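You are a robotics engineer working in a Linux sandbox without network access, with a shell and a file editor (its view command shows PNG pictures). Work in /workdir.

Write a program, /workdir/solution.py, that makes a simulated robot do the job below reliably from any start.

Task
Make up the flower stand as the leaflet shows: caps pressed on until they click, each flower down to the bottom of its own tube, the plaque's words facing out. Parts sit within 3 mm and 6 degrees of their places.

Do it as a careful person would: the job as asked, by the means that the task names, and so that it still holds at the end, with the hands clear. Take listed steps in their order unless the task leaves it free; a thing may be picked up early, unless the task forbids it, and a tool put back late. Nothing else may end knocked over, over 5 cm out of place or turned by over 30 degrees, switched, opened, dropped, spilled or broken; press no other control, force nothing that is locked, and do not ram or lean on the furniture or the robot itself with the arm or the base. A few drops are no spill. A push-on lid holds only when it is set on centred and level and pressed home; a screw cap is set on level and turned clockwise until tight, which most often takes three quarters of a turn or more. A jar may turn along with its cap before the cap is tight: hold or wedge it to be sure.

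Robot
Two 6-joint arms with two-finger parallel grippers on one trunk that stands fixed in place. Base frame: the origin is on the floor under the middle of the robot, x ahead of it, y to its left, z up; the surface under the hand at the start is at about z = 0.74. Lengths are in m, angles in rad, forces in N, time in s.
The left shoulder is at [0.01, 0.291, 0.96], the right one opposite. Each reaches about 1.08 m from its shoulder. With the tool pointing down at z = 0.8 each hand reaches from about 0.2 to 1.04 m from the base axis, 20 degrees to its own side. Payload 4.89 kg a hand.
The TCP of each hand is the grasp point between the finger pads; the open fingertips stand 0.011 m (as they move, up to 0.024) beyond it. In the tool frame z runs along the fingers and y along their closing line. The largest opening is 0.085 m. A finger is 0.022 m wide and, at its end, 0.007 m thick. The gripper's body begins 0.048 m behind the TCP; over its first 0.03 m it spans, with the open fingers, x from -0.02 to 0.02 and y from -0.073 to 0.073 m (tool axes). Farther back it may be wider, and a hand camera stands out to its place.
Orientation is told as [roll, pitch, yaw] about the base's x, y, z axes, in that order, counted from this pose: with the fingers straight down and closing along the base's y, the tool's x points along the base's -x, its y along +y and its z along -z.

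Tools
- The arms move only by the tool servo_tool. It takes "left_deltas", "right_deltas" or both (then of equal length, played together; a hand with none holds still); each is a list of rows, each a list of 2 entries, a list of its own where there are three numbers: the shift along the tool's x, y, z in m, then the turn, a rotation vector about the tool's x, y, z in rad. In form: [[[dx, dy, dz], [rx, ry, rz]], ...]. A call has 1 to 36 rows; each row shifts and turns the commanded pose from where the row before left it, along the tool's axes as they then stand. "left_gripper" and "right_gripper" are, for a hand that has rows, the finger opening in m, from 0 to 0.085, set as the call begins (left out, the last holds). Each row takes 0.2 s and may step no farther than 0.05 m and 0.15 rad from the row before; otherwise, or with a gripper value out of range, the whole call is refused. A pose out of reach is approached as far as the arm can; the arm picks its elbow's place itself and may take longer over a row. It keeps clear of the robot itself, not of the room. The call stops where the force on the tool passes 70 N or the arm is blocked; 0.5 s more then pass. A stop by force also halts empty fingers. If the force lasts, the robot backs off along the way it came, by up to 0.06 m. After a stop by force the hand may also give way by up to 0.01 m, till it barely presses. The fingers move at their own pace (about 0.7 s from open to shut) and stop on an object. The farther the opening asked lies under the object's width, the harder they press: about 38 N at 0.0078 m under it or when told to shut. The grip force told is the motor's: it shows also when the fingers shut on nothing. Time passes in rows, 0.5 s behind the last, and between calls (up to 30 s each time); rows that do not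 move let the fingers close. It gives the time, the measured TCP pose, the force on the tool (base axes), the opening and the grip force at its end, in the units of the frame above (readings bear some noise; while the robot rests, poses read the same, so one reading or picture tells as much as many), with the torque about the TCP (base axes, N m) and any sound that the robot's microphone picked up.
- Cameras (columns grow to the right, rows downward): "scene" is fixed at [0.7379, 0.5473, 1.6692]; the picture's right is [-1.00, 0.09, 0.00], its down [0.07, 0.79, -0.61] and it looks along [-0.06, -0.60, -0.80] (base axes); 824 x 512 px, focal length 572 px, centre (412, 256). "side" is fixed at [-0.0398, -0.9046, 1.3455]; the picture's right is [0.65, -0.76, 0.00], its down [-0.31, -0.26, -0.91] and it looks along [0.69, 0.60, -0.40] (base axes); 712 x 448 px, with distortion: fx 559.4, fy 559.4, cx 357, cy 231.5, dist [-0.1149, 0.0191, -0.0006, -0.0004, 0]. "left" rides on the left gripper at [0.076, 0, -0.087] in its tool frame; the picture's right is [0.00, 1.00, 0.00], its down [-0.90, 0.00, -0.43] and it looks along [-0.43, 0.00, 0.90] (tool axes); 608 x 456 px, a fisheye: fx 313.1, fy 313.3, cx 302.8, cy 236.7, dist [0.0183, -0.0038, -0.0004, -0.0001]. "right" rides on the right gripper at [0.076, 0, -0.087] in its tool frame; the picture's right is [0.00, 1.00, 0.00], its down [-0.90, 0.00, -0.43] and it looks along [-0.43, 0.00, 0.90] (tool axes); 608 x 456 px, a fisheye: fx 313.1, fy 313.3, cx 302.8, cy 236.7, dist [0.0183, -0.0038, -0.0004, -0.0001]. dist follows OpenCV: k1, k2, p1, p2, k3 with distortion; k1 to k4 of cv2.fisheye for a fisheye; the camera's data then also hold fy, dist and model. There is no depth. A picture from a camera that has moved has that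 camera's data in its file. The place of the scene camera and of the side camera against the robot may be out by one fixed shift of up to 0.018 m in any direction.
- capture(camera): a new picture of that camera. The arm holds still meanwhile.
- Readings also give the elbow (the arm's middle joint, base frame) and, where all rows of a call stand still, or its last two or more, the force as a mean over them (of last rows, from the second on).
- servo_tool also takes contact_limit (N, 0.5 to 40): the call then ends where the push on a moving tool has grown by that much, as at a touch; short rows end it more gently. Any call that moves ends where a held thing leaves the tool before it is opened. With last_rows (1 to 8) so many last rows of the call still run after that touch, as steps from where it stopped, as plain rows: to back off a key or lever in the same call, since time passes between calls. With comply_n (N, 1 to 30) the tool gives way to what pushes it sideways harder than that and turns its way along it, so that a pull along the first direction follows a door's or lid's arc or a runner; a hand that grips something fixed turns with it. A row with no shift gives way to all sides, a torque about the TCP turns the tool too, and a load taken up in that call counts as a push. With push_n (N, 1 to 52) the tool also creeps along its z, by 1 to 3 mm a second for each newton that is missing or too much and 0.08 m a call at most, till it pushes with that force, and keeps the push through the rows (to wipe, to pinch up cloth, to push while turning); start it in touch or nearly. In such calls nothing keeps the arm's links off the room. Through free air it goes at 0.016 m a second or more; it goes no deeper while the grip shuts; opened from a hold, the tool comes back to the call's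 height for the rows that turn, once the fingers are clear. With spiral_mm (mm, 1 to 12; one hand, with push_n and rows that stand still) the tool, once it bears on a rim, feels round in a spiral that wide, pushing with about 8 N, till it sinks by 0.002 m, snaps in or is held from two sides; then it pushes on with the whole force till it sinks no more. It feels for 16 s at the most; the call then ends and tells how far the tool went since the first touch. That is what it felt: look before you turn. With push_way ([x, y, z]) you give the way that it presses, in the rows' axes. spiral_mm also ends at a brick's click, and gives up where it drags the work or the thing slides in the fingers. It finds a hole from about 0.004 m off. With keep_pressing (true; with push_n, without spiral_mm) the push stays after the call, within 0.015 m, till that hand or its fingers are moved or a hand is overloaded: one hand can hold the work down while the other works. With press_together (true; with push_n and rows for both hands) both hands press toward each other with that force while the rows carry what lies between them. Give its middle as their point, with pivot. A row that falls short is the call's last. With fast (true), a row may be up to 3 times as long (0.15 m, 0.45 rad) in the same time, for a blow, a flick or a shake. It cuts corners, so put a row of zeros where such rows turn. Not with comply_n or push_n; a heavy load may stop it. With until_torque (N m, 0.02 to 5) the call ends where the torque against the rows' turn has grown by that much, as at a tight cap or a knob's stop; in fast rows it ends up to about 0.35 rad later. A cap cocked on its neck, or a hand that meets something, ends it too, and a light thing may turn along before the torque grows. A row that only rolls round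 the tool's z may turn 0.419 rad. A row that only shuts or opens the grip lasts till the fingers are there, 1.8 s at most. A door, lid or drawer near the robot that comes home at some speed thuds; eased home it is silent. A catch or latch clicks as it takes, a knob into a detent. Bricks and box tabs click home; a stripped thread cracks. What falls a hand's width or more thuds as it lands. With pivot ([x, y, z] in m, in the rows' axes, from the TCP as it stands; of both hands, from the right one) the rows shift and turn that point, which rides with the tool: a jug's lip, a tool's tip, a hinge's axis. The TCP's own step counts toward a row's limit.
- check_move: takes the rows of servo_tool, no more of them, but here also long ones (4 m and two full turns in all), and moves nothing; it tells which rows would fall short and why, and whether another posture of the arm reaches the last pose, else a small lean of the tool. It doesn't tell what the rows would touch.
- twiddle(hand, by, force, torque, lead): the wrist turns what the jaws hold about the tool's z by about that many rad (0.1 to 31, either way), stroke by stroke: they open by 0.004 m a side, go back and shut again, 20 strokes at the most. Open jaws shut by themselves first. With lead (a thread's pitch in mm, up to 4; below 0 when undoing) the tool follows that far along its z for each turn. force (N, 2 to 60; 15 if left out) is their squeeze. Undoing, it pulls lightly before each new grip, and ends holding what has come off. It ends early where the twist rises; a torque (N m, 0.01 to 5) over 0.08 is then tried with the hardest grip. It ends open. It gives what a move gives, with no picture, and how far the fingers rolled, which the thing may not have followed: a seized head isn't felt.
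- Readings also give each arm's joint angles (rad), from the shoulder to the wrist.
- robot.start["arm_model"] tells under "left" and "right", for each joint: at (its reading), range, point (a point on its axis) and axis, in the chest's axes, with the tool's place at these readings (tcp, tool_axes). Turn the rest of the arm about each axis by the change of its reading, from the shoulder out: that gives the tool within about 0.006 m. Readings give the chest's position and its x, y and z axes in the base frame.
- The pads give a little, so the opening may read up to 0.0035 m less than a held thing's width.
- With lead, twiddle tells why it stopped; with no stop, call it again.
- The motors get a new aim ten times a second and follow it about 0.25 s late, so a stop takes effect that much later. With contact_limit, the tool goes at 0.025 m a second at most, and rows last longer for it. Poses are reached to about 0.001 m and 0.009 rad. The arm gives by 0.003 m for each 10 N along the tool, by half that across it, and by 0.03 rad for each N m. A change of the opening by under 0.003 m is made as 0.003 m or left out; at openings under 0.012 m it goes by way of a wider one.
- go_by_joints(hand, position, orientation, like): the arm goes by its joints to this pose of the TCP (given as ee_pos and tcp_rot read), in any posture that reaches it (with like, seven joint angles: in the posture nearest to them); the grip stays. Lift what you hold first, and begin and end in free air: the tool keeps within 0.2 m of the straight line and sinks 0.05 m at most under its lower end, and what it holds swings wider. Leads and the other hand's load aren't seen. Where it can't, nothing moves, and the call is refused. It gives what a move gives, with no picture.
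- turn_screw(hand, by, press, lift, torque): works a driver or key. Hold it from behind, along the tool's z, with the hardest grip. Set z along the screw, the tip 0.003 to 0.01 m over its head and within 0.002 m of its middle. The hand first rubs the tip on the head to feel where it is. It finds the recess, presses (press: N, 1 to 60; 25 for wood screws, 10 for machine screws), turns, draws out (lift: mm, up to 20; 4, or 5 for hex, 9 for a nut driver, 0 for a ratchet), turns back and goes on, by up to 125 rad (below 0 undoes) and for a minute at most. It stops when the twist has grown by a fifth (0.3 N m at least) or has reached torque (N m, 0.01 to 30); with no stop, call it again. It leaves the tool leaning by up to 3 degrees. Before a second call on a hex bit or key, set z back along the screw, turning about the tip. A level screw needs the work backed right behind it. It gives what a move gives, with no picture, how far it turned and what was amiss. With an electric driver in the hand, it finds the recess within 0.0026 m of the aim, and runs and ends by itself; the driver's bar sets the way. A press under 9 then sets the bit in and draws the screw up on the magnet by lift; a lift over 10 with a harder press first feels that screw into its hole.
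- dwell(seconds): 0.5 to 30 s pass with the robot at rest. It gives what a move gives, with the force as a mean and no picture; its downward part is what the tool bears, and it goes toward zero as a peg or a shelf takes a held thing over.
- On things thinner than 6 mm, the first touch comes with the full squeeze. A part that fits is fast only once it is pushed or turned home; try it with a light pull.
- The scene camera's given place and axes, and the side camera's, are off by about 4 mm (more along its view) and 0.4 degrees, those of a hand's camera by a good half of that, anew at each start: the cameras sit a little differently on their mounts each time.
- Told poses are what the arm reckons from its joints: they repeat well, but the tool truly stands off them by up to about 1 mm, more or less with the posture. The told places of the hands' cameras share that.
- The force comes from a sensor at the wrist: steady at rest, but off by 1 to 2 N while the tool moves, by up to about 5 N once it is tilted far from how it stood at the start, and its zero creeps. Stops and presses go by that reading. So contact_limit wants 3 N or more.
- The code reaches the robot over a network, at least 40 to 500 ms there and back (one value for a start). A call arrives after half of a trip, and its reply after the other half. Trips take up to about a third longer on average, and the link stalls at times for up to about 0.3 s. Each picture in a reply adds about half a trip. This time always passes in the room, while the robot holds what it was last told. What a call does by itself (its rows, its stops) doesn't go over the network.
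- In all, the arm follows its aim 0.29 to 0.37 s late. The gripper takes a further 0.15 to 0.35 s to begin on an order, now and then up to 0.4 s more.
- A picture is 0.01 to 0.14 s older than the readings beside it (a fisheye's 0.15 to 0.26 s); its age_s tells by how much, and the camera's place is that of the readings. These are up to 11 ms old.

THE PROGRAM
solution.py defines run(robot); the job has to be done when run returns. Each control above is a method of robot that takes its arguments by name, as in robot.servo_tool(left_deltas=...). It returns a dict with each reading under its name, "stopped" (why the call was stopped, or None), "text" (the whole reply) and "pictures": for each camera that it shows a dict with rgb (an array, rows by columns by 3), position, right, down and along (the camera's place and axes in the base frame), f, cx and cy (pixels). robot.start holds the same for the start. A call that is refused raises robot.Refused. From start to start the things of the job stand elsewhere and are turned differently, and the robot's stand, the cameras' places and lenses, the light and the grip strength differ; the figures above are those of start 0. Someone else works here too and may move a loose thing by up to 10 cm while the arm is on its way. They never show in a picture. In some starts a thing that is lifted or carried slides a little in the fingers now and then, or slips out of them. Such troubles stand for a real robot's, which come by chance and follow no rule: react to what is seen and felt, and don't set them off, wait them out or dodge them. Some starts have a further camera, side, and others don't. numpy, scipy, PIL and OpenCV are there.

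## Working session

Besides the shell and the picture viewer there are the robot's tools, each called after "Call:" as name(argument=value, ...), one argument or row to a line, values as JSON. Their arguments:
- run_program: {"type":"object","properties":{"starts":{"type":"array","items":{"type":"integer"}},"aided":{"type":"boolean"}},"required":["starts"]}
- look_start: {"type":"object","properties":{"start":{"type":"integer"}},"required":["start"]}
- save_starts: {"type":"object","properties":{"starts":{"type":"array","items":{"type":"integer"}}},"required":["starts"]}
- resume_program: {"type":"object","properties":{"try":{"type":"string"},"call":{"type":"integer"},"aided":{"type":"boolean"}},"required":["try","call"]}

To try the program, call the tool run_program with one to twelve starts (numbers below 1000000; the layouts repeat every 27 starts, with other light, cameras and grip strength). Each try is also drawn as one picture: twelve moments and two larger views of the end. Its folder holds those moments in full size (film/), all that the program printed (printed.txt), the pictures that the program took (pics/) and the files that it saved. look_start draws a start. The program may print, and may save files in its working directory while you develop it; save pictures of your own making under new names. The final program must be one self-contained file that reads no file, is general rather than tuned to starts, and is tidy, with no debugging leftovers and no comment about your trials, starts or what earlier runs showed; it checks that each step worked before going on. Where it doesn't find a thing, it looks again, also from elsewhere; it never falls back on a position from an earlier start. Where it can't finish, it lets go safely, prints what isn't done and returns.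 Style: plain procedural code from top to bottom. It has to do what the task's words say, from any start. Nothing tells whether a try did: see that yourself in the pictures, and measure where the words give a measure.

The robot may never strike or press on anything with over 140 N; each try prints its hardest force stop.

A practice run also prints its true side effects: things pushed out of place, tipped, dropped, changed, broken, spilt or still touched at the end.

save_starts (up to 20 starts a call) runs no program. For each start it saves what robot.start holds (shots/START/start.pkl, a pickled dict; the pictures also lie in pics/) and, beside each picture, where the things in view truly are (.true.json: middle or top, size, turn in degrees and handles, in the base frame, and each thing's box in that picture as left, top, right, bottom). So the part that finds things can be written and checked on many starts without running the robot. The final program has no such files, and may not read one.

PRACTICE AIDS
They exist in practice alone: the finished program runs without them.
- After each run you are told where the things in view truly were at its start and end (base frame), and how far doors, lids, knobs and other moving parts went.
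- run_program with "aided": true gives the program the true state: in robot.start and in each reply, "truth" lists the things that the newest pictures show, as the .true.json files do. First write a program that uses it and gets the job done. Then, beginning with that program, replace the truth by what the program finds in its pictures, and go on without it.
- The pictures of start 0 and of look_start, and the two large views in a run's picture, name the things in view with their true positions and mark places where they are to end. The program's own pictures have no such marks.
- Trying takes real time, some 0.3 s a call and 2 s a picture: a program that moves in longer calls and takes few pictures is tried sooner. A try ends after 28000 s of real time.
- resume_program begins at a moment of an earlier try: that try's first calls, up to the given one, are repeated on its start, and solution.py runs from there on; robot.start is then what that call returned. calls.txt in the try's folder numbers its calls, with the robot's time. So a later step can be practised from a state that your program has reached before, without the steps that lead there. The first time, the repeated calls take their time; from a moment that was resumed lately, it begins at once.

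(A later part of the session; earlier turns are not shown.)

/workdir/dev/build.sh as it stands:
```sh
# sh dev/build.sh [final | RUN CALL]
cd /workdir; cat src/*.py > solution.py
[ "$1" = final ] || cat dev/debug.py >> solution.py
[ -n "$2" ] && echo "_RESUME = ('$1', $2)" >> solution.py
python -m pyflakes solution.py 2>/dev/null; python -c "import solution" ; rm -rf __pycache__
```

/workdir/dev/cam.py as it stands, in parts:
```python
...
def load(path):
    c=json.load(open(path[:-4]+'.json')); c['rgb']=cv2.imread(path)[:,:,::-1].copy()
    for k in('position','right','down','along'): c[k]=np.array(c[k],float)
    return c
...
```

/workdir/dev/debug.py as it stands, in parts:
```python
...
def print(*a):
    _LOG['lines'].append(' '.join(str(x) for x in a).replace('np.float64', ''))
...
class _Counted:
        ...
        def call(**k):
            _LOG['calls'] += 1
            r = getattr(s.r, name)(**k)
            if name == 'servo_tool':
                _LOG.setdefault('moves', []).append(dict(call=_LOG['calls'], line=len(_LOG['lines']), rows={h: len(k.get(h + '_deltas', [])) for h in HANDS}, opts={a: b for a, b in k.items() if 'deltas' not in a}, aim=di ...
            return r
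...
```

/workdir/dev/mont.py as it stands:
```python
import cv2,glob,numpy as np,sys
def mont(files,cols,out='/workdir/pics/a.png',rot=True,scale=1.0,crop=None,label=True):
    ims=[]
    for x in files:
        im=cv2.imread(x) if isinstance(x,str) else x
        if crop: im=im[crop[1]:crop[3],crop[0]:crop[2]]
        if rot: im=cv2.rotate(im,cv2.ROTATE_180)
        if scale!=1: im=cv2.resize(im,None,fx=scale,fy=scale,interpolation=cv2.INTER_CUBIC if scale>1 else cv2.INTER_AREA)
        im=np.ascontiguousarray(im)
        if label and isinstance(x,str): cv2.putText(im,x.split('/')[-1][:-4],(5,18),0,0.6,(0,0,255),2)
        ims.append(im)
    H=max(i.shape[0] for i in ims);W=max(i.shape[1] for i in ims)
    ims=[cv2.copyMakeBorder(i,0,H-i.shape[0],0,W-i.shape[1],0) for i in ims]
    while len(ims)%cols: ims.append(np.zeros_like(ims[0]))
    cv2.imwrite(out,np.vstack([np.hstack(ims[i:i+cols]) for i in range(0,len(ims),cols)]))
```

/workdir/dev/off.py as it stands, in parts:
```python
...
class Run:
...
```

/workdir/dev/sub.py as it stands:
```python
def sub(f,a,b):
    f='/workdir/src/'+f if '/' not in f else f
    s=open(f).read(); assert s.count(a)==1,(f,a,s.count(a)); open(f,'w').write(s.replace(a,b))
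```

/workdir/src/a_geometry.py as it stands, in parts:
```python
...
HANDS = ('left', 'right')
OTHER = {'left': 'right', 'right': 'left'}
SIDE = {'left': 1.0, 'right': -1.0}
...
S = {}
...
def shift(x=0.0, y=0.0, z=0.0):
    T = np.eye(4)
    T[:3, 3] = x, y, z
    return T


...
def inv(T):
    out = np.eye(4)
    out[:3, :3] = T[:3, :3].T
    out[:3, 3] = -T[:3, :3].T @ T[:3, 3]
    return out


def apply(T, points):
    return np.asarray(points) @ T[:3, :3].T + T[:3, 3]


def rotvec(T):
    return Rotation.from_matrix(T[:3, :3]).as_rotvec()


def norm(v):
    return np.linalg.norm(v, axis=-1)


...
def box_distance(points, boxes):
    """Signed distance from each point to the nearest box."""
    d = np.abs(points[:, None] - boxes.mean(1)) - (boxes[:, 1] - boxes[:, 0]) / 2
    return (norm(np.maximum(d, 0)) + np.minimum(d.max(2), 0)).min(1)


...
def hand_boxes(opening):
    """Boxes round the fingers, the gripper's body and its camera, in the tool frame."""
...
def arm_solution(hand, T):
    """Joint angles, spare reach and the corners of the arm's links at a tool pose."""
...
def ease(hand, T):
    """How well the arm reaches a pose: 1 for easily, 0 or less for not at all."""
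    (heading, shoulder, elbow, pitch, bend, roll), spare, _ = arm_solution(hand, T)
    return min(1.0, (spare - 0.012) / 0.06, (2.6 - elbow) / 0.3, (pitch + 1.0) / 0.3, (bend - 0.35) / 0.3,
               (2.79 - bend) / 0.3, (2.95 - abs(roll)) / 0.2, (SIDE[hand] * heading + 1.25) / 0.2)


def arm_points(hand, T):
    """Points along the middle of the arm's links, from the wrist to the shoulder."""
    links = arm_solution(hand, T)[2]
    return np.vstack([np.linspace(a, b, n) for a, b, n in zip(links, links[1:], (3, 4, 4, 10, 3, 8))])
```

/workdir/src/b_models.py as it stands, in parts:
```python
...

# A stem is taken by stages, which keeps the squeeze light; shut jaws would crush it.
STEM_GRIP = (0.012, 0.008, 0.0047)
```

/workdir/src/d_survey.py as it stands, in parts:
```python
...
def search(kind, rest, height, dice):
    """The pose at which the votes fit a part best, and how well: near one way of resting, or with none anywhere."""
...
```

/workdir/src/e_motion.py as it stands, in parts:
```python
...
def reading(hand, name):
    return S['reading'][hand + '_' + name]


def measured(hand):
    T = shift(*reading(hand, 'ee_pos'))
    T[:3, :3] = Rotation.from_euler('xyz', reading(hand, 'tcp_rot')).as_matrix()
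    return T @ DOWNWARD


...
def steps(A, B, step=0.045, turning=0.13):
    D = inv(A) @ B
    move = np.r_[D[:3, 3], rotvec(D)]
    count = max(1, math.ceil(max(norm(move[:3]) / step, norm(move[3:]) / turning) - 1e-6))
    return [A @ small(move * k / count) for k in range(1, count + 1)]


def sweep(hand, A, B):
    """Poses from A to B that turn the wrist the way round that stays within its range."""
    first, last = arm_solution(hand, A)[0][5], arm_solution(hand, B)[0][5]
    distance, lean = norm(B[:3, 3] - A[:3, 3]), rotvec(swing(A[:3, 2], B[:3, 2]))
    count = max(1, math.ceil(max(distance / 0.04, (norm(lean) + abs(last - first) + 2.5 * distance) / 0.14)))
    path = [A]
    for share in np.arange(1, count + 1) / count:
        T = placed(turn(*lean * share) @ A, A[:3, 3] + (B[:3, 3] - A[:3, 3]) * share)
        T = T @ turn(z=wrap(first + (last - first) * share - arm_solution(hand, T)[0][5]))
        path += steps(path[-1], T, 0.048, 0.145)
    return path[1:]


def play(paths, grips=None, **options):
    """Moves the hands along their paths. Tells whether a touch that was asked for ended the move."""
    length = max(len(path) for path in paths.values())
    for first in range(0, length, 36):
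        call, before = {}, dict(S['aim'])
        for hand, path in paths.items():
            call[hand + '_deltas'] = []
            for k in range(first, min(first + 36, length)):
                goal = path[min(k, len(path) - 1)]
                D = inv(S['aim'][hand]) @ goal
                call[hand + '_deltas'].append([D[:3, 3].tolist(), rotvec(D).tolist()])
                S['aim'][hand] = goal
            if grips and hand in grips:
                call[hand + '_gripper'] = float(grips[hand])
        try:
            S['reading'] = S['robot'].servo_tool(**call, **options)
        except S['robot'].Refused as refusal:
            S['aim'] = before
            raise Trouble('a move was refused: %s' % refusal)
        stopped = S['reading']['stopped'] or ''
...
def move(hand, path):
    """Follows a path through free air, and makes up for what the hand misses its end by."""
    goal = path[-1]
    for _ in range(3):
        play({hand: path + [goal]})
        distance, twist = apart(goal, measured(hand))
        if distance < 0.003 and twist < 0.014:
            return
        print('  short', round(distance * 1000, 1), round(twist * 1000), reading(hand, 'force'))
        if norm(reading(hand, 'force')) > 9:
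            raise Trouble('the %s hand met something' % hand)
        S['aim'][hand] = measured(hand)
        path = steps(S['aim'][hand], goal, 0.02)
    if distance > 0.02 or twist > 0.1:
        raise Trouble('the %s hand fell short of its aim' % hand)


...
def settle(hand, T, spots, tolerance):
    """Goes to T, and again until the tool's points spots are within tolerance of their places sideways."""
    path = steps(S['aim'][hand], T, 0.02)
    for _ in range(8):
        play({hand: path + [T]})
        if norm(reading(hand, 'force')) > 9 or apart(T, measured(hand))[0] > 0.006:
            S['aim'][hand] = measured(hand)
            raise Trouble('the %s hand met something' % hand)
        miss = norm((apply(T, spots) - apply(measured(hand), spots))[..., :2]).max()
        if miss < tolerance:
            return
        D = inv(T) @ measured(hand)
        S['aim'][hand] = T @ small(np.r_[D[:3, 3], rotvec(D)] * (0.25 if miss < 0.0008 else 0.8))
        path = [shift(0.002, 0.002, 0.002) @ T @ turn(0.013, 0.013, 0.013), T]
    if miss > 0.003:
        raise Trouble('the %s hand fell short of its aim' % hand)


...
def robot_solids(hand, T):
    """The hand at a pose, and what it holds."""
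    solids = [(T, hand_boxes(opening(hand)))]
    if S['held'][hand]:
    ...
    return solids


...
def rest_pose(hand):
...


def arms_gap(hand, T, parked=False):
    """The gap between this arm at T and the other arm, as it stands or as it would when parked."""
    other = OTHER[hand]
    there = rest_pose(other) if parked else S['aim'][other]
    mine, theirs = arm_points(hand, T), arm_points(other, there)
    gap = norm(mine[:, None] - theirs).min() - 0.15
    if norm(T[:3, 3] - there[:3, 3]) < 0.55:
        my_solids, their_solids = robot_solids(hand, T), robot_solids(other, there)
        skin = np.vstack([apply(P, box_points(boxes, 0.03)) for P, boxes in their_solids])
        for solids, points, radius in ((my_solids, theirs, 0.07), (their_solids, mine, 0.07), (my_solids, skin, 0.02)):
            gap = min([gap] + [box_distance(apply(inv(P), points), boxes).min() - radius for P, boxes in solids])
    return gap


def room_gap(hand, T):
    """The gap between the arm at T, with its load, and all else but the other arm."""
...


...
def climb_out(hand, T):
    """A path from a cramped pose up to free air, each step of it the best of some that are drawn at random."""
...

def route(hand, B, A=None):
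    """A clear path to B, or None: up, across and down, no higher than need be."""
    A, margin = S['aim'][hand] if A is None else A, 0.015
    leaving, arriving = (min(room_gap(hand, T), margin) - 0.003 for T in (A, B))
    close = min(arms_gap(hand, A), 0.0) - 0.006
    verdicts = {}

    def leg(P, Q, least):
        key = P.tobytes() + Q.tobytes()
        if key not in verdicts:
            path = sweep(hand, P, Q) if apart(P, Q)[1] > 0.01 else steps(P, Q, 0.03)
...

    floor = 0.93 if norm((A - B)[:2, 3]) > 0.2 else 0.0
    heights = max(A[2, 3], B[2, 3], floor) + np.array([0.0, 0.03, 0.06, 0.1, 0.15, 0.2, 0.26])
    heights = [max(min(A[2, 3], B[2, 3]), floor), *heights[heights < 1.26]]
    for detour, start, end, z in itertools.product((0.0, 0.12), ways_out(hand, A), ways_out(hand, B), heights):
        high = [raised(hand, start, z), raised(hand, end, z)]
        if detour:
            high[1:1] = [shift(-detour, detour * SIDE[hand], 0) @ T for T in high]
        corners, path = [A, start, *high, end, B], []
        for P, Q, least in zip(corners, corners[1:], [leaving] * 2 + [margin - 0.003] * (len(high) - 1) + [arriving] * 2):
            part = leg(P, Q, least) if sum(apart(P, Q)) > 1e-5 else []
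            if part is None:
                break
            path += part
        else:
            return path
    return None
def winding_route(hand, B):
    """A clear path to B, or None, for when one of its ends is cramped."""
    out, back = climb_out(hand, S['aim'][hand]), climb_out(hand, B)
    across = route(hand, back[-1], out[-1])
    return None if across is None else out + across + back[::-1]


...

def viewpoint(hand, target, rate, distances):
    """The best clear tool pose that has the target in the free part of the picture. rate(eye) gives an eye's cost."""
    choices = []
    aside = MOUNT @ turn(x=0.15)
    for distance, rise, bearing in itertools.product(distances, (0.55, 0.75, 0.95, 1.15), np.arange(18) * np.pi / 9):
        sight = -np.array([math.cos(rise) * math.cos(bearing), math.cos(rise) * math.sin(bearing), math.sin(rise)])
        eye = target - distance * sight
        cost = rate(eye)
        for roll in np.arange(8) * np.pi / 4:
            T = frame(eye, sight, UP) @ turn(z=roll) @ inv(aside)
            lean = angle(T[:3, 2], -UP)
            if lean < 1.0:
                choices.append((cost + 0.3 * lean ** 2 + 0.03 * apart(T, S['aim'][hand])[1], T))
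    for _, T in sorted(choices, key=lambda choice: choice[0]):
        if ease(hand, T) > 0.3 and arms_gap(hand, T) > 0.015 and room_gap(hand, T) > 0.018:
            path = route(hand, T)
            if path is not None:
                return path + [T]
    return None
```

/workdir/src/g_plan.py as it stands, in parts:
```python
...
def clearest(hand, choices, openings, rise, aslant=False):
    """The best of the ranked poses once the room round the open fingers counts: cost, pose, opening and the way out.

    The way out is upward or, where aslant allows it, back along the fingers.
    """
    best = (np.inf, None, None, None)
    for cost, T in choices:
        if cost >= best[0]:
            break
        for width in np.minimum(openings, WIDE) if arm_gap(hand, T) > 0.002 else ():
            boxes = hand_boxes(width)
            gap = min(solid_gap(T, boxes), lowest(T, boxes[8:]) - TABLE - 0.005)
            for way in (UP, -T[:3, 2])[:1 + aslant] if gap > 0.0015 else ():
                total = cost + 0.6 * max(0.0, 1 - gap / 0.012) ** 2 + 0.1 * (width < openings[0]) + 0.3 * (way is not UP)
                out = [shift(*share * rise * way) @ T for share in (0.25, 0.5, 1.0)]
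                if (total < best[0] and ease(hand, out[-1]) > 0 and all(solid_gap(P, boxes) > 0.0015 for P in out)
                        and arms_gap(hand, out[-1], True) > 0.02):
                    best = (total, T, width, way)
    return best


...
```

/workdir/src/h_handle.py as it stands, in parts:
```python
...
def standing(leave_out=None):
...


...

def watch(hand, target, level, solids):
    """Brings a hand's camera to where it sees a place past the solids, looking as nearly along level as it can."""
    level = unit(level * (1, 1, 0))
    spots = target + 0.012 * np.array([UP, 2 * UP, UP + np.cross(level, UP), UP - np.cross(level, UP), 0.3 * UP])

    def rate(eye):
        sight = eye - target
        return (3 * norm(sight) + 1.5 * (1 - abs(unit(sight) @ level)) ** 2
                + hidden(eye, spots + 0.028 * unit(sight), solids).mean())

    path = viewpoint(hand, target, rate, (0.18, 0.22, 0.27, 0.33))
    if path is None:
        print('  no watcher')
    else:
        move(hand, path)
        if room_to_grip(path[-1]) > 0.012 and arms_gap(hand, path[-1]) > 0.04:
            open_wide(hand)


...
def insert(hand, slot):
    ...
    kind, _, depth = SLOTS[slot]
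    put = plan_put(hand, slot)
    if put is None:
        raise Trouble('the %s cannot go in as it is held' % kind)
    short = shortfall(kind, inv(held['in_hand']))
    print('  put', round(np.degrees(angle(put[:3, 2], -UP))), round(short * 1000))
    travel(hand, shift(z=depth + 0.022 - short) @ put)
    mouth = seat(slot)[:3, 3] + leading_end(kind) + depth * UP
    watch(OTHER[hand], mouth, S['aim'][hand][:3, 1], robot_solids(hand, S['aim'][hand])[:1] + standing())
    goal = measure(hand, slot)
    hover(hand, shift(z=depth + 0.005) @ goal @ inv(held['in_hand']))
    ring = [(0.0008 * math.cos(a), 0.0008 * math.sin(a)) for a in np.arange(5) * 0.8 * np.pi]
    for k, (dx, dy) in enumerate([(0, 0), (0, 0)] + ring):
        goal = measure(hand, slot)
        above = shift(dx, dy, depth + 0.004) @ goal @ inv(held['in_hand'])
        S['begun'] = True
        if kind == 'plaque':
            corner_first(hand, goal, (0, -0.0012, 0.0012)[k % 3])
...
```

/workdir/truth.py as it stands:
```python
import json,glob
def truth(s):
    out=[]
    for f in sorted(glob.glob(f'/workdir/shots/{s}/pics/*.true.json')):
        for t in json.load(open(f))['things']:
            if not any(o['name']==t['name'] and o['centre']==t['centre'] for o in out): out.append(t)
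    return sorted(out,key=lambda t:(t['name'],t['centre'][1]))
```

```bash
cd /workdir; cat > /tmp/p.py <<'E'
exec(open('/workdir/dev/off.py').read())
import re
O=pickle.load(open('runs/040_start16/probe.pkl','rb'))
good=[];bad=[]
for h,p,t in O:
    m=re.search(r'\(row (\d+): the arm would meet',t)
    n=int(m.group(1))-1 if m else len(p) if 'every row' in t else None
    if n is None: continue
    for k,T in enumerate(p[:n+1]):
        q,sp,L=arm_solution(h,T); L=L*(1,SIDE[h],1)
        (bad if k==n else good).append((h,q*(SIDE[h],1,1,1,1,1),L,T,ease(h,T)))
print(len(good),len(bad))
for h,q,L,T,e in sorted(bad,key=lambda b:b[1][0]): print(h[0],q[:5],'elbow',L[5],'wrist',L[2],'tcp',T[:3,3]*(1,SIDE[h],1),round(e,2))
pickle.dump((good,bad),open('/tmp/gb.pkl','wb'))
E
python /tmp/p.py
```

```text
14089 46
r [-1.22  0.9   2.06  3.98  1.19] elbow [0.05 0.06 1.22] wrist [ 0.07 -0.    0.84] tcp [ 0.24 -0.2   0.8 ] 0.17
l [-1.07  1.01  1.87  4.05  1.65] elbow [0.11 0.04 1.19] wrist [ 0.16 -0.05  0.81] tcp [ 0.27 -0.29  0.81] 0.89
r [-1.06  0.86  2.06  3.97  1.42] elbow [0.1  0.07 1.24] wrist [ 0.14 -0.    0.85] tcp [ 0.3  -0.21  0.82] 0.94
l [-1.02 -0.07  1.99  1.57  0.52] elbow [-0.07  0.38  1.38] wrist [0.12 0.06 1.25] tcp [0.33 0.13 1.11] 0.57
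r [-0.99  0.9   2.09  4.16  1.17] elbow [0.13 0.07 1.22] wrist [0.16 0.02 0.84] tcp [ 0.37 -0.13  0.84] 1.0
l [-0.99 -0.05  2.3   1.98  0.46] elbow [-0.06  0.36  1.38] wrist [0.1  0.11 1.14] tcp [0.32 0.17 1.01] 0.36
l [-0.94  0.87  2.16  4.13  0.92] elbow [0.14 0.08 1.23] wrist [0.17 0.04 0.85] tcp [ 0.41 -0.05  0.85] 1.0
r [-0.82  0.69  1.28  2.16  0.91] elbow [0.15 0.13 1.29] wrist [ 0.39 -0.13  1.14] tcp [ 0.59 -0.13  0.97] 1.0
r [-0.72  0.92  2.48  4.51  1.8 ] elbow [0.23 0.1  1.22] wrist [0.15 0.16 0.84] tcp [ 0.31 -0.05  0.82] 0.39
l [-0.71  0.99  2.42  4.49  0.96] elbow [0.24 0.09 1.19] wrist [0.16 0.16 0.82] tcp [0.42 0.12 0.81] 0.58
r [-0.39  0.46  2.26  3.28  0.51] elbow [0.18 0.22 1.34] wrist [0.33 0.16 0.98] tcp [0.55 0.3  0.94] 0.52
l [0.11 0.09 2.35 2.5  0.56] elbow [0.11 0.29 1.38] wrist [0.36 0.32 1.09] tcp [0.45 0.53 0.96] 0.7
l [ 0.15 -0.64  2.33  2.14  0.52] elbow [-0.17  0.25  1.3 ] wrist [0.21 0.31 1.25] tcp [0.32 0.54 1.19] 0.56
l [ 0.2  -0.87  2.56  1.61  1.79] elbow [-0.23  0.23  1.23] wrist [0.15 0.3  1.19] tcp [0.24 0.26 0.94] 0.13
r [ 0.46 -0.42  2.23  1.3   0.48] elbow [-0.03  0.22  1.35] wrist [0.31 0.39 1.25] tcp [0.24 0.6  1.11] 0.44
l [ 0.58 -1.15  2.34  2.07  1.6 ] elbow [-0.19  0.1   1.13] wrist [0.11 0.3  1.28] tcp [0.32 0.43 1.2 ] 0.86
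l [ 0.64 -0.28  2.36  1.23  1.43] elbow [0.04 0.24 1.37] wrist [0.32 0.45 1.18] tcp [0.21 0.41 0.94] 0.81
l [ 0.66 -1.04  2.15  1.16  2.1 ] elbow [-0.15  0.09  1.18] wrist [0.13 0.31 1.35] tcp [0.29 0.28 1.14] 1.0
r [ 0.67 -1.09  2.6   1.93  2.49] elbow [-0.15  0.08  1.16] wrist [0.15 0.32 1.18] tcp [0.39 0.27 1.09] 0.02
r [ 0.69 -1.05  2.22  0.96  2.36] elbow [-0.14  0.08  1.17] wrist [0.14 0.31 1.33] tcp [0.3  0.22 1.14] 1.0
l [ 0.7  -0.98  2.48  2.08  1.82] elbow [-0.12  0.09  1.2 ] wrist [0.18 0.34 1.22] tcp [0.38 0.43 1.08] 0.39
r [ 0.72 -0.67  2.44  1.14  1.81] elbow [-0.05  0.14  1.29] wrist [0.24 0.4  1.21] tcp [0.23 0.32 0.97] 0.52
r [ 0.73 -1.13  2.19  1.66  1.98] elbow [-0.14  0.06  1.14] wrist [0.11 0.3  1.33] tcp [0.33 0.36 1.21] 1.0
l [ 0.73 -1.12  2.24  1.03  2.4 ] elbow [-0.14  0.07  1.14] wrist [0.13 0.3  1.31] tcp [0.31 0.22 1.14] 1.0
r [ 0.74 -1.12  2.23  1.39  1.83] elbow [-0.13  0.06  1.14] wrist [0.13 0.3  1.32] tcp [0.29 0.36 1.12] 1.0
l [ 0.78 -0.99  2.39  1.24  1.7 ] elbow [-0.1   0.08  1.19] wrist [0.18 0.35 1.26] tcp [0.24 0.37 1.01] 0.7
r [ 0.78 -0.89  2.22  0.81  2.07] elbow [-0.08  0.09  1.23] wrist [0.19 0.36 1.32] tcp [0.26 0.26 1.09] 1.0
r [ 0.79 -1.    2.32  1.9   2.03] elbow [-0.1   0.07  1.19] wrist [0.17 0.34 1.29] tcp [0.39 0.41 1.16] 0.95
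r [ 0.8  -0.93  2.25  1.6   1.67] elbow [-0.08  0.08  1.22] wrist [0.18 0.36 1.31] tcp [0.31 0.46 1.11] 1.0
r [ 0.8  -0.94  2.27  1.6   1.59] elbow [-0.08  0.08  1.21] wrist [0.18 0.35 1.3 ] tcp [0.3  0.47 1.1 ] 1.0
l [ 0.84 -0.9   2.17  1.27  1.52] elbow [-0.06  0.08  1.22] wrist [0.19 0.36 1.34] tcp [0.25 0.44 1.1 ] 1.0
r [ 0.85 -0.91  2.32  1.45  1.53] elbow [-0.06  0.08  1.22] wrist [0.2  0.37 1.28] tcp [0.26 0.46 1.05] 0.93
r [ 0.88 -1.05  2.26  1.65  2.2 ] elbow [-0.07  0.05  1.17] wrist [0.16 0.33 1.31] tcp [0.38 0.38 1.18] 1.0
r [ 0.89 -1.06  2.45  1.29  2.13] elbow [-0.07  0.05  1.17] wrist [0.17 0.35 1.24] tcp [0.32 0.33 1.03] 0.51
l [ 0.94 -0.33  2.39  1.31  1.71] elbow [0.09 0.23 1.36] wrist [0.29 0.51 1.18] tcp [0.26 0.42 0.94] 0.71
l [ 0.99 -0.93  1.95  1.28  1.34] elbow [-0.02  0.06  1.21] wrist [0.17 0.34 1.42] tcp [0.21 0.5  1.22] 1.0
r [ 0.99 -1.18  2.52  1.5   2.41] elbow [-0.04  0.02  1.12] wrist [0.17 0.34 1.21] tcp [0.38 0.34 1.07] 0.26
r [ 1.02 -1.02  2.65  2.19  1.6 ] elbow [-0.01  0.04  1.18] wrist [0.19 0.37 1.16] tcp [0.31 0.55 1.01] -0.17
l [ 1.08 -0.99  2.32  1.59  2.25] elbow [0.01 0.04 1.19] wrist [0.19 0.38 1.29] tcp [0.39 0.44 1.13] 0.94
l [ 1.15 -0.94  2.19  1.95  1.65] elbow [0.04 0.05 1.21] wrist [0.19 0.39 1.33] tcp [0.31 0.6  1.21] 1.0
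l [ 1.2  -0.33  2.29  1.    1.72] elbow [0.14 0.24 1.36] wrist [0.27 0.58 1.22] tcp [0.25 0.44 1.  ] 1.0
l [ 1.22 -1.03  2.54  1.44  2.16] elbow [0.06 0.03 1.18] wrist [0.2 0.4 1.2] tcp [0.35 0.44 1.  ] 0.21
r [ 1.33 -0.7   2.51  1.45  1.83] elbow [0.12 0.12 1.29] wrist [0.22 0.49 1.19] tcp [0.28 0.49 0.94] 0.31
r [ 1.5  -0.43  2.44  0.91  2.07] elbow [0.18 0.23 1.35] wrist [0.21 0.59 1.18] tcp [0.31 0.44 0.99] 0.53
r [ 1.66 -0.37  2.39  1.09  2.  ] elbow [0.21 0.28 1.36] wrist [0.18 0.63 1.19] tcp [0.29 0.53 0.97] 0.7
r [ 1.83 -0.79  2.64  1.02  2.25] elbow [0.27 0.16 1.26] wrist [0.17 0.53 1.15] tcp [0.34 0.5  0.95] -0.13
```

```bash
cd /workdir; cat > /tmp/p.py <<'E'
exec(open('/workdir/dev/off.py').read())
good,bad=pickle.load(open('/tmp/gb.pkl','rb'))
def el(L): return math.hypot(max(abs(L[5][0])-0.2,0),max(L[5][1],0))
def own(h,T):
    P=apply(inv(T),arm_points(h,T)[10:]); d=box_distance(P,hand_boxes(0.085)); return d.min(), d.argmin()
g=np.array([el(b[2]) for b in good]); print('good elbow',np.percentile(g,[0,0.1,0.5,1,2]))
o=np.array([own(b[0],b[3])[0] for b in good[::3]]); print('good own',np.percentile(o,[0,0.1,0.5,1,2,5])*1000)
for h,q,L,T,e in bad:
    if el(L)>0.105: print(h[0],q,round(el(L),2),own(h,T))
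E
python /tmp/p.py
```

```text
good elbow [0.   0.02 0.07 0.09 0.11]
good own [ 3.81 18.43 41.   49.84 66.8  85.26]
l [ 0.2  -0.87  2.56  1.61  1.79  1.68] 0.23 (np.float64(0.08131858870719878), np.int64(21))
l [ 0.15 -0.64  2.33  2.14  0.52 -1.51] 0.25 (np.float64(0.05463731401387784), np.int64(0))
l [ 0.94 -0.33  2.39  1.31  1.71  2.43] 0.23 (np.float64(0.0783446969312017), np.int64(21))
r [ 1.83 -0.79  2.64  1.02  2.25 -2.45] 0.18 (np.float64(0.053372631444166416), np.int64(21))
r [ 0.46 -0.42  2.23  1.3   0.48 -2.01] 0.22 (np.float64(0.048701981984317404), np.int64(0))
l [ 1.2  -0.33  2.29  1.    1.72  1.81] 0.24 (np.float64(0.0701973678253532), np.int64(20))
r [ 1.33 -0.7   2.51  1.45  1.83  1.2 ] 0.12 (np.float64(0.06967362719294637), np.int64(21))
r [ 1.66 -0.37  2.39  1.09  2.   -2.48] 0.28 (np.float64(0.07711770697651336), np.int64(21))
l [ 0.64 -0.28  2.36  1.23  1.43 -1.78] 0.24 (np.float64(0.07239522862370618), np.int64(21))
l [0.11 0.09 2.35 2.5  0.56 2.38] 0.29 (np.float64(0.053918380194002545), np.int64(0))
l [-0.99 -0.05  2.3   1.98  0.46  1.59] 0.36 (np.float64(0.049969058538476316), np.int64(0))
r [-0.39  0.46  2.26  3.28  0.51 -1.73] 0.22 (np.float64(0.050566879245117456), np.int64(0))
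r [ 0.72 -0.67  2.44  1.14  1.81 -1.01] 0.14 (np.float64(0.08168617499648585), np.int64(21))
r [-0.82  0.69  1.28  2.16  0.91  0.06] 0.13 (np.float64(0.0903607254525299), np.int64(0))
l [-1.02 -0.07  1.99  1.57  0.52 -1.29] 0.38 (np.float64(0.05008791172528523), np.int64(0))
r [ 1.5  -0.43  2.44  0.91  2.07 -2.14] 0.23 (np.float64(0.06256346022271432), np.int64(21))
```

```bash
cd /workdir; python - <<'E'
exec(open('/workdir/dev/sub.py').read())
sub('b_models.py','''# A stem is taken by stages, which keeps the squeeze light; shut jaws would crush it.
STEM_GRIP = (0.012, 0.008, 0.0047)''','''# Shut jaws would crush a stem. These openings, 5 mm or more apart, are reached exactly and keep the squeeze light.
STEM_GRIP = (0.010, 0.0047)''')
sub('a_geometry.py','''    (heading, shoulder, elbow, pitch, bend, roll), spare, _ = arm_solution(hand, T)
    return min(1.0, (spare - 0.012) / 0.06, (2.6 - elbow) / 0.3, (pitch + 1.0) / 0.3, (bend - 0.35) / 0.3,
               (2.79 - bend) / 0.3, (2.95 - abs(roll)) / 0.2, (SIDE[hand] * heading + 1.25) / 0.2)''',
'''    (heading, _, elbow, pitch, bend, roll), spare, links = arm_solution(hand, T)
    off_trunk = math.hypot(max(abs(links[5, 0]) - 0.2, 0.0), max(SIDE[hand] * links[5, 1], 0.0))
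    return min(1.0, (spare - 0.012) / 0.06, (2.6 - elbow) / 0.3, (pitch + 1.0) / 0.3, (bend - 0.56) / 0.15, (2.79 - bend) / 0.3,
               (2.95 - abs(roll)) / 0.2, (SIDE[hand] * heading + 1.25) / 0.2, (off_trunk - 0.11) / 0.03)''')
sub('e_motion.py','''def play(paths, grips=None, **options):''','''def row(A, B):
    D = inv(A) @ B
    return [D[:3, 3].tolist(), rotvec(D).tolist()]


def can_follow(hand, path):
    """Whether the robot's own check finds a path within the arm's reach and clear of the robot."""
    poses = [S['aim'][hand]] + path[::-(len(path) // 36 + 1)][::-1]
    try:
        return not path or 'fall short' not in S['robot'].check_move(**{hand + '_deltas': list(map(row, poses, poses[1:]))})['text']
    except S['robot'].Refused:
        return False


def play(paths, grips=None, **options):''')
sub('e_motion.py','''                D = inv(S['aim'][hand]) @ goal
                call[hand + '_deltas'].append([D[:3, 3].tolist(), rotvec(D).tolist()])
''','''                call[hand + '_deltas'].append(row(S['aim'][hand], goal))
''')
sub('e_motion.py','''        if norm(reading(hand, 'force')) > 9:
            raise''','''        if norm(reading(hand, 'force')) > 14:
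            raise''')
sub('e_motion.py','''    path = steps(S['aim'][hand], T, 0.02)
    for _ in range(8):
        play({hand: path + [T]})
        if norm(reading(hand, 'force')) > 9 or''','''    path, at_rest = steps(S['aim'][hand], T, 0.02), np.array(reading(hand, 'force'))
    for _ in range(8):
        play({hand: path + [T]})
        if norm(reading(hand, 'force') - at_rest) > 8 or''')
sub('e_motion.py','''def route(hand, B, A=None):
    """A clear path to B, or None: up, across and down, no higher than need be."""
    A, margin = S['aim'][hand] if A is None else A, 0.015''','''def route(hand, B, lead=()):
    """A clear path to B, or None: along the poses of lead, then up, across and down, no higher than need be."""
    A, margin = lead[-1] if lead else S['aim'][hand], 0.015''')
sub('e_motion.py',"corners, path = [A, start, *high, end, B], []","corners, path = [A, start, *high, end, B], list(lead)")
sub('e_motion.py','''        else:
            return path
    return None


def winding''','''        else:
            if can_follow(hand, path):
                return path
    return None


def winding''')
sub('e_motion.py','''    out, back = climb_out(hand, S['aim'][hand]), climb_out(hand, B)
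    across = route(hand, back[-1], out[-1])
    return None if across is None else out + across + back[::-1]''','''    back = climb_out(hand, B)
    path = route(hand, back[-1], climb_out(hand, S['aim'][hand]))
    return None if path is None else path + back[::-1]''')
E
grep -v "  base \[" runs/037_start0/log.txt | sed 's/  */ /g' | cut -c1-130 | grep -v "mate\|measure\|seated\|lower\|press" | sed -n '1,24p;/FILL 11/,$p'; grep -h "there" runs/037*/log.txt | awk '{print $4}' | sort -n | head -12 | tr '\n' ' '
```

```text
0 missing []
1 missing ['rose']
2 short 3.4 6 [1.2, 0.2, 1.5]
3 missing []
4 FILL 0 post call 69 t 171
5 aside carnation
6 look carnation 0.92 [0.5 3.5]
7 plan right 0.07 [ 0.645 -0.252 0.774] 9 0.029 [0. 0. 1.]
8 there 82 0.92
9 grip 4.3 6.0
10 TROUBLE stopped in row 8 (right hand): the held thing left the tool
11 missing ['rose']
12 missing []
13 FILL 0 post call 147 t 361
14 aside carnation
15 look carnation 0.98 [0.5 6.9]
16 plan right 0.24 [ 0.65 -0.247 0.79 ] 24 0.029 [0. 0. 1.]
17 there 82 0.94
18 grip 4.7 4.7
19 put down [0.483 0.233 0.774] 8
20 look post 0.89 [ 1.3 14.8]
21 plan left 0.01 [0.663 0.186 0.809] 1 0.042 [0. 0. 1.]
22 there 84 0.88
23 grip 18.0 37.9
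185 FILL 11 cap call 538 t 1103
186 look cap 0.94 [ 1.9 12.2]
187 plan right 0.24 [0.842 0.009 0.768] 15 0.055 [0. 0. 1.]
188 there 72 0.91
189 grip 17.7 37.7
190 put 15 0
200 FILL 12 gerbera call 570 t 1159
201 short 4.2 6 [-0.1, 1.1, 0.8]
202 look gerbera 0.7 [1.2 6.2]
203 plan right 2.8 [ 0.908 -0.135 0.775] 25 0.029 [0. 0. 1.]
204 there 74 0.85
205 grip 4.7 4.1
206 climb 2
207 put 60 28
208 short 3.4 5 [-0.8, 1.2, 1.6]
216 bloom 1 0.88 -2.0
218 bloom 1 0.86 -2.0
219 FILL 13 rose call 607 t 1226
220 look rose 0.95 [0.8 8.3]
221 plan right 2.4 [ 0.822 -0.655 0.775] 8 0.029 [0. 0. 1.]
222 there 68 0.93
223 grip 4.7 5.9
224 put 75 11
232 bloom 1 0.73 0.0
234 bloom 1 0.88 -1.0
235 FILL 14 daisy call 646 t 1303
236 look daisy 0.96 [0.5 1.5]
237 plan right 1.71 [ 0.64 -0.585 0.78 ] 29 0.029 [0. 0. 1.]
238 there 92 0.95
239 grip 4.7 4.4
240 put 60 0
249 bloom 1 0.72 2.0
250 FILL 15 carnation call 685 t 1380
251 look carnation 0.98 [ 0.9 21.1]
252 plan right 1.41 [0.463 0.214 0.775] 19 0.029 [0. 0. 1.]
253 there 82 0.93
254 grip 4.7 5.7
255 put 65 0
263 short 44.4 3 [1.4, -0.9, 0.8]
264 short 44.4 3 [1.1, -0.7, 0.9]
265 short 44.4 3 [1.3, -0.7, 0.9]
266 TROUBLE the right hand fell short of its aim
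267 short 95.1 2618 [-0.2, 0.3, 0.1]
269 bloom 2 0.92 -7.0
0.09 0.57 0.6 0.65 0.7 0.72 0.74 0.78 0.78 0.78 0.79 0.8 
```

```bash
cd /workdir; cat > /tmp/m3.py <<'E'
exec(open('/workdir/dev/off.py').read())
R=Run('037_start0')
for m in R.log['moves']:
    if 262<=m['line']<=269:
        S['reading']=m['r']
        for h in HANDS:
          if m['rows'][h]:
            M=measured(h)
            print(m['call'],m['line'],h,m['rows'][h],(M[:3,3]*1e3).round(),M[:3,2],np.array(reading(h,'joint angles')),round(ease(h,M),2),[l[:220] for l in m['r']['text'].split('\n') if 'reach' in l])
E
python /tmp/m3.py; grep -n "there 0\.\|there [0-9]* 0\.[0-6]" runs/037*/log.txt
```

```text
715 262 right 2 [ 750. -264. 1025.] [-0.47  0.8  -0.36] [-0.21  0.98  0.    0.59  0.51  0.82  0.37] 0.39 []
716 262 right 3 [ 749. -264. 1026.] [-0.48  0.81 -0.35] [-0.21  0.99  0.    0.58  0.49  0.82  0.36] 0.36 []
717 262 right 3 [ 749. -263. 1026.] [-0.48  0.81 -0.35] [-0.21  0.98  0.    0.58  0.5   0.81  0.36] 0.38 []
718 262 right 3 [ 749. -264. 1025.] [-0.47  0.81 -0.36] [-0.22  0.97  0.    0.6   0.52  0.81  0.37] 0.41 []
719 262 right 3 [ 749. -264. 1026.] [-0.48  0.81 -0.35] [-0.21  0.98  0.    0.59  0.5   0.82  0.36] 0.39 []
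720 262 right 36 [ 749. -262.  918.] [-0.48  0.81 -0.35] [-0.21  1.03  0.    0.77  0.74  0.81  0.36] 0.81 []
721 262 right 4 [ 749. -262.  911.] [-0.48  0.81 -0.35] [-0.21  1.03  0.    0.78  0.75  0.81  0.36] 0.83 ['right hand out of reach, approached as far as the arm can: row 4 (row 4: the arm would meet the other arm; short by 0.003 m and 0.0 rad)']
723 263 right 1 [ 749. -262.  911.] [-0.48  0.81 -0.35] [-0.21  1.03  0.    0.78  0.75  0.81  0.36] 0.83 []
724 263 right 5 [ 749. -262.  911.] [-0.48  0.81 -0.35] [-0.21  1.03  0.    0.78  0.75  0.81  0.36] 0.83 ['right hand out of reach, approached as far as the arm can: row 1 (row 1: the arm would meet the other arm; short by 0.011 m and 0.0 rad)']
725 264 right 4 [ 749. -262.  911.] [-0.48  0.81 -0.35] [-0.21  1.03  0.    0.78  0.75  0.81  0.36] 0.83 ['right hand out of reach, approached as far as the arm can: row 1 (row 1: the arm would meet the other arm; short by 0.015 m and 0.0 rad)']
726 265 right 4 [ 749. -262.  911.] [-0.48  0.81 -0.35] [-0.21  1.03  0.    0.78  0.75  0.81  0.36] 0.83 ['right hand out of reach, approached as far as the arm can: row 1 (row 1: the arm would meet the other arm; short by 0.015 m and 0.0 rad)']
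727 267 left 34 [ 701. -247.  948.] [ 0.67  0.01 -0.75] [0.78 0.99 0.   0.9  2.44 2.06 0.64] -1.11 ['left hand out of reach, approached as far as the arm can: row 1 (row 1: the arm would meet the other arm; short by 0.027 m and 0.0 rad)']
728 268 left 22 [ 727. -203. 1029.] [-0.1  -0.59 -0.8 ] [ 0.45  0.93  0.    0.67  1.8   0.96 -2.29] 0.54 []
729 268 right 22 [ 751. -318. 1004.] [-0.35  0.67 -0.66] [-0.25  0.77  0.    0.9   1.02  0.97  1.94] 1.0 []
runs/037_start0/log.txt:124:123   there 86 0.57
runs/037_start13/log.txt:190:189   there 58 0.65
runs/037_start13/log.txt:228:227   there 58 0.6
runs/037_start16/log.txt:138:137   there 72 0.09
```

```bash
cd /workdir; python - <<'E'
exec(open('/workdir/dev/sub.py').read())
sub('e_motion.py','''def arms_gap(hand, T, parked=False):
    """The gap between this arm at T and the other arm, as it stands or as it would when parked."""
    other = OTHER[hand]
    there = rest_pose(other) if parked else S['aim'][other]
''','''def arms_gap(hand, T, there=None):
    """The gap between this arm at T and the other arm, as it stands or as it would with its tool there."""
    other = OTHER[hand]
    there = S['aim'][other] if there is None else there
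''')
sub('g_plan.py',"arms_gap(hand, out[-1], True)","arms_gap(hand, out[-1], rest_pose(OTHER[hand]))")
sub('e_motion.py','''def viewpoint(hand, target, rate, distances):
    """The best clear tool pose that has the target in the free part of the picture. rate(eye) gives an eye's cost."""''',
'''def viewpoint(hand, target, rate, distances, ahead=()):
    """A path to the best tool pose that has the target in the free part of the picture, or None.

    rate(eye) gives an eye point's cost. The poses ahead, which the other hand is to take, are kept clear.
    """''')
sub('e_motion.py',"if ease(hand, T) > 0.3 and arms_gap(hand, T) > 0.015 and room_gap(hand, T) > 0.018:",
"if ease(hand, T) > 0.3 and all(arms_gap(hand, T, P) > 0.015 for P in (None, *ahead)) and room_gap(hand, T) > 0.018:")
sub('h_handle.py',"def watch(hand, target, level, solids):","def watch(hand, target, level, solids, ahead=()):")
sub('h_handle.py',"path = viewpoint(hand, target, rate, (0.18, 0.22, 0.27, 0.33))","path = viewpoint(hand, target, rate, (0.18, 0.22, 0.27, 0.33), ahead)")
sub('h_handle.py',"robot_solids(hand, S['aim'][hand])[:1] + standing())\n","robot_solids(hand, S['aim'][hand])[:1] + standing(),\n          [put, shift(z=depth / 2) @ put, put @ shift(z=-0.045)])\n")
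sub('h_handle.py',"""        print('  no watcher')
    else:""","""        print('  no watcher')
    else:""")
E
sh dev/build.sh
```

```text
(no output)
```

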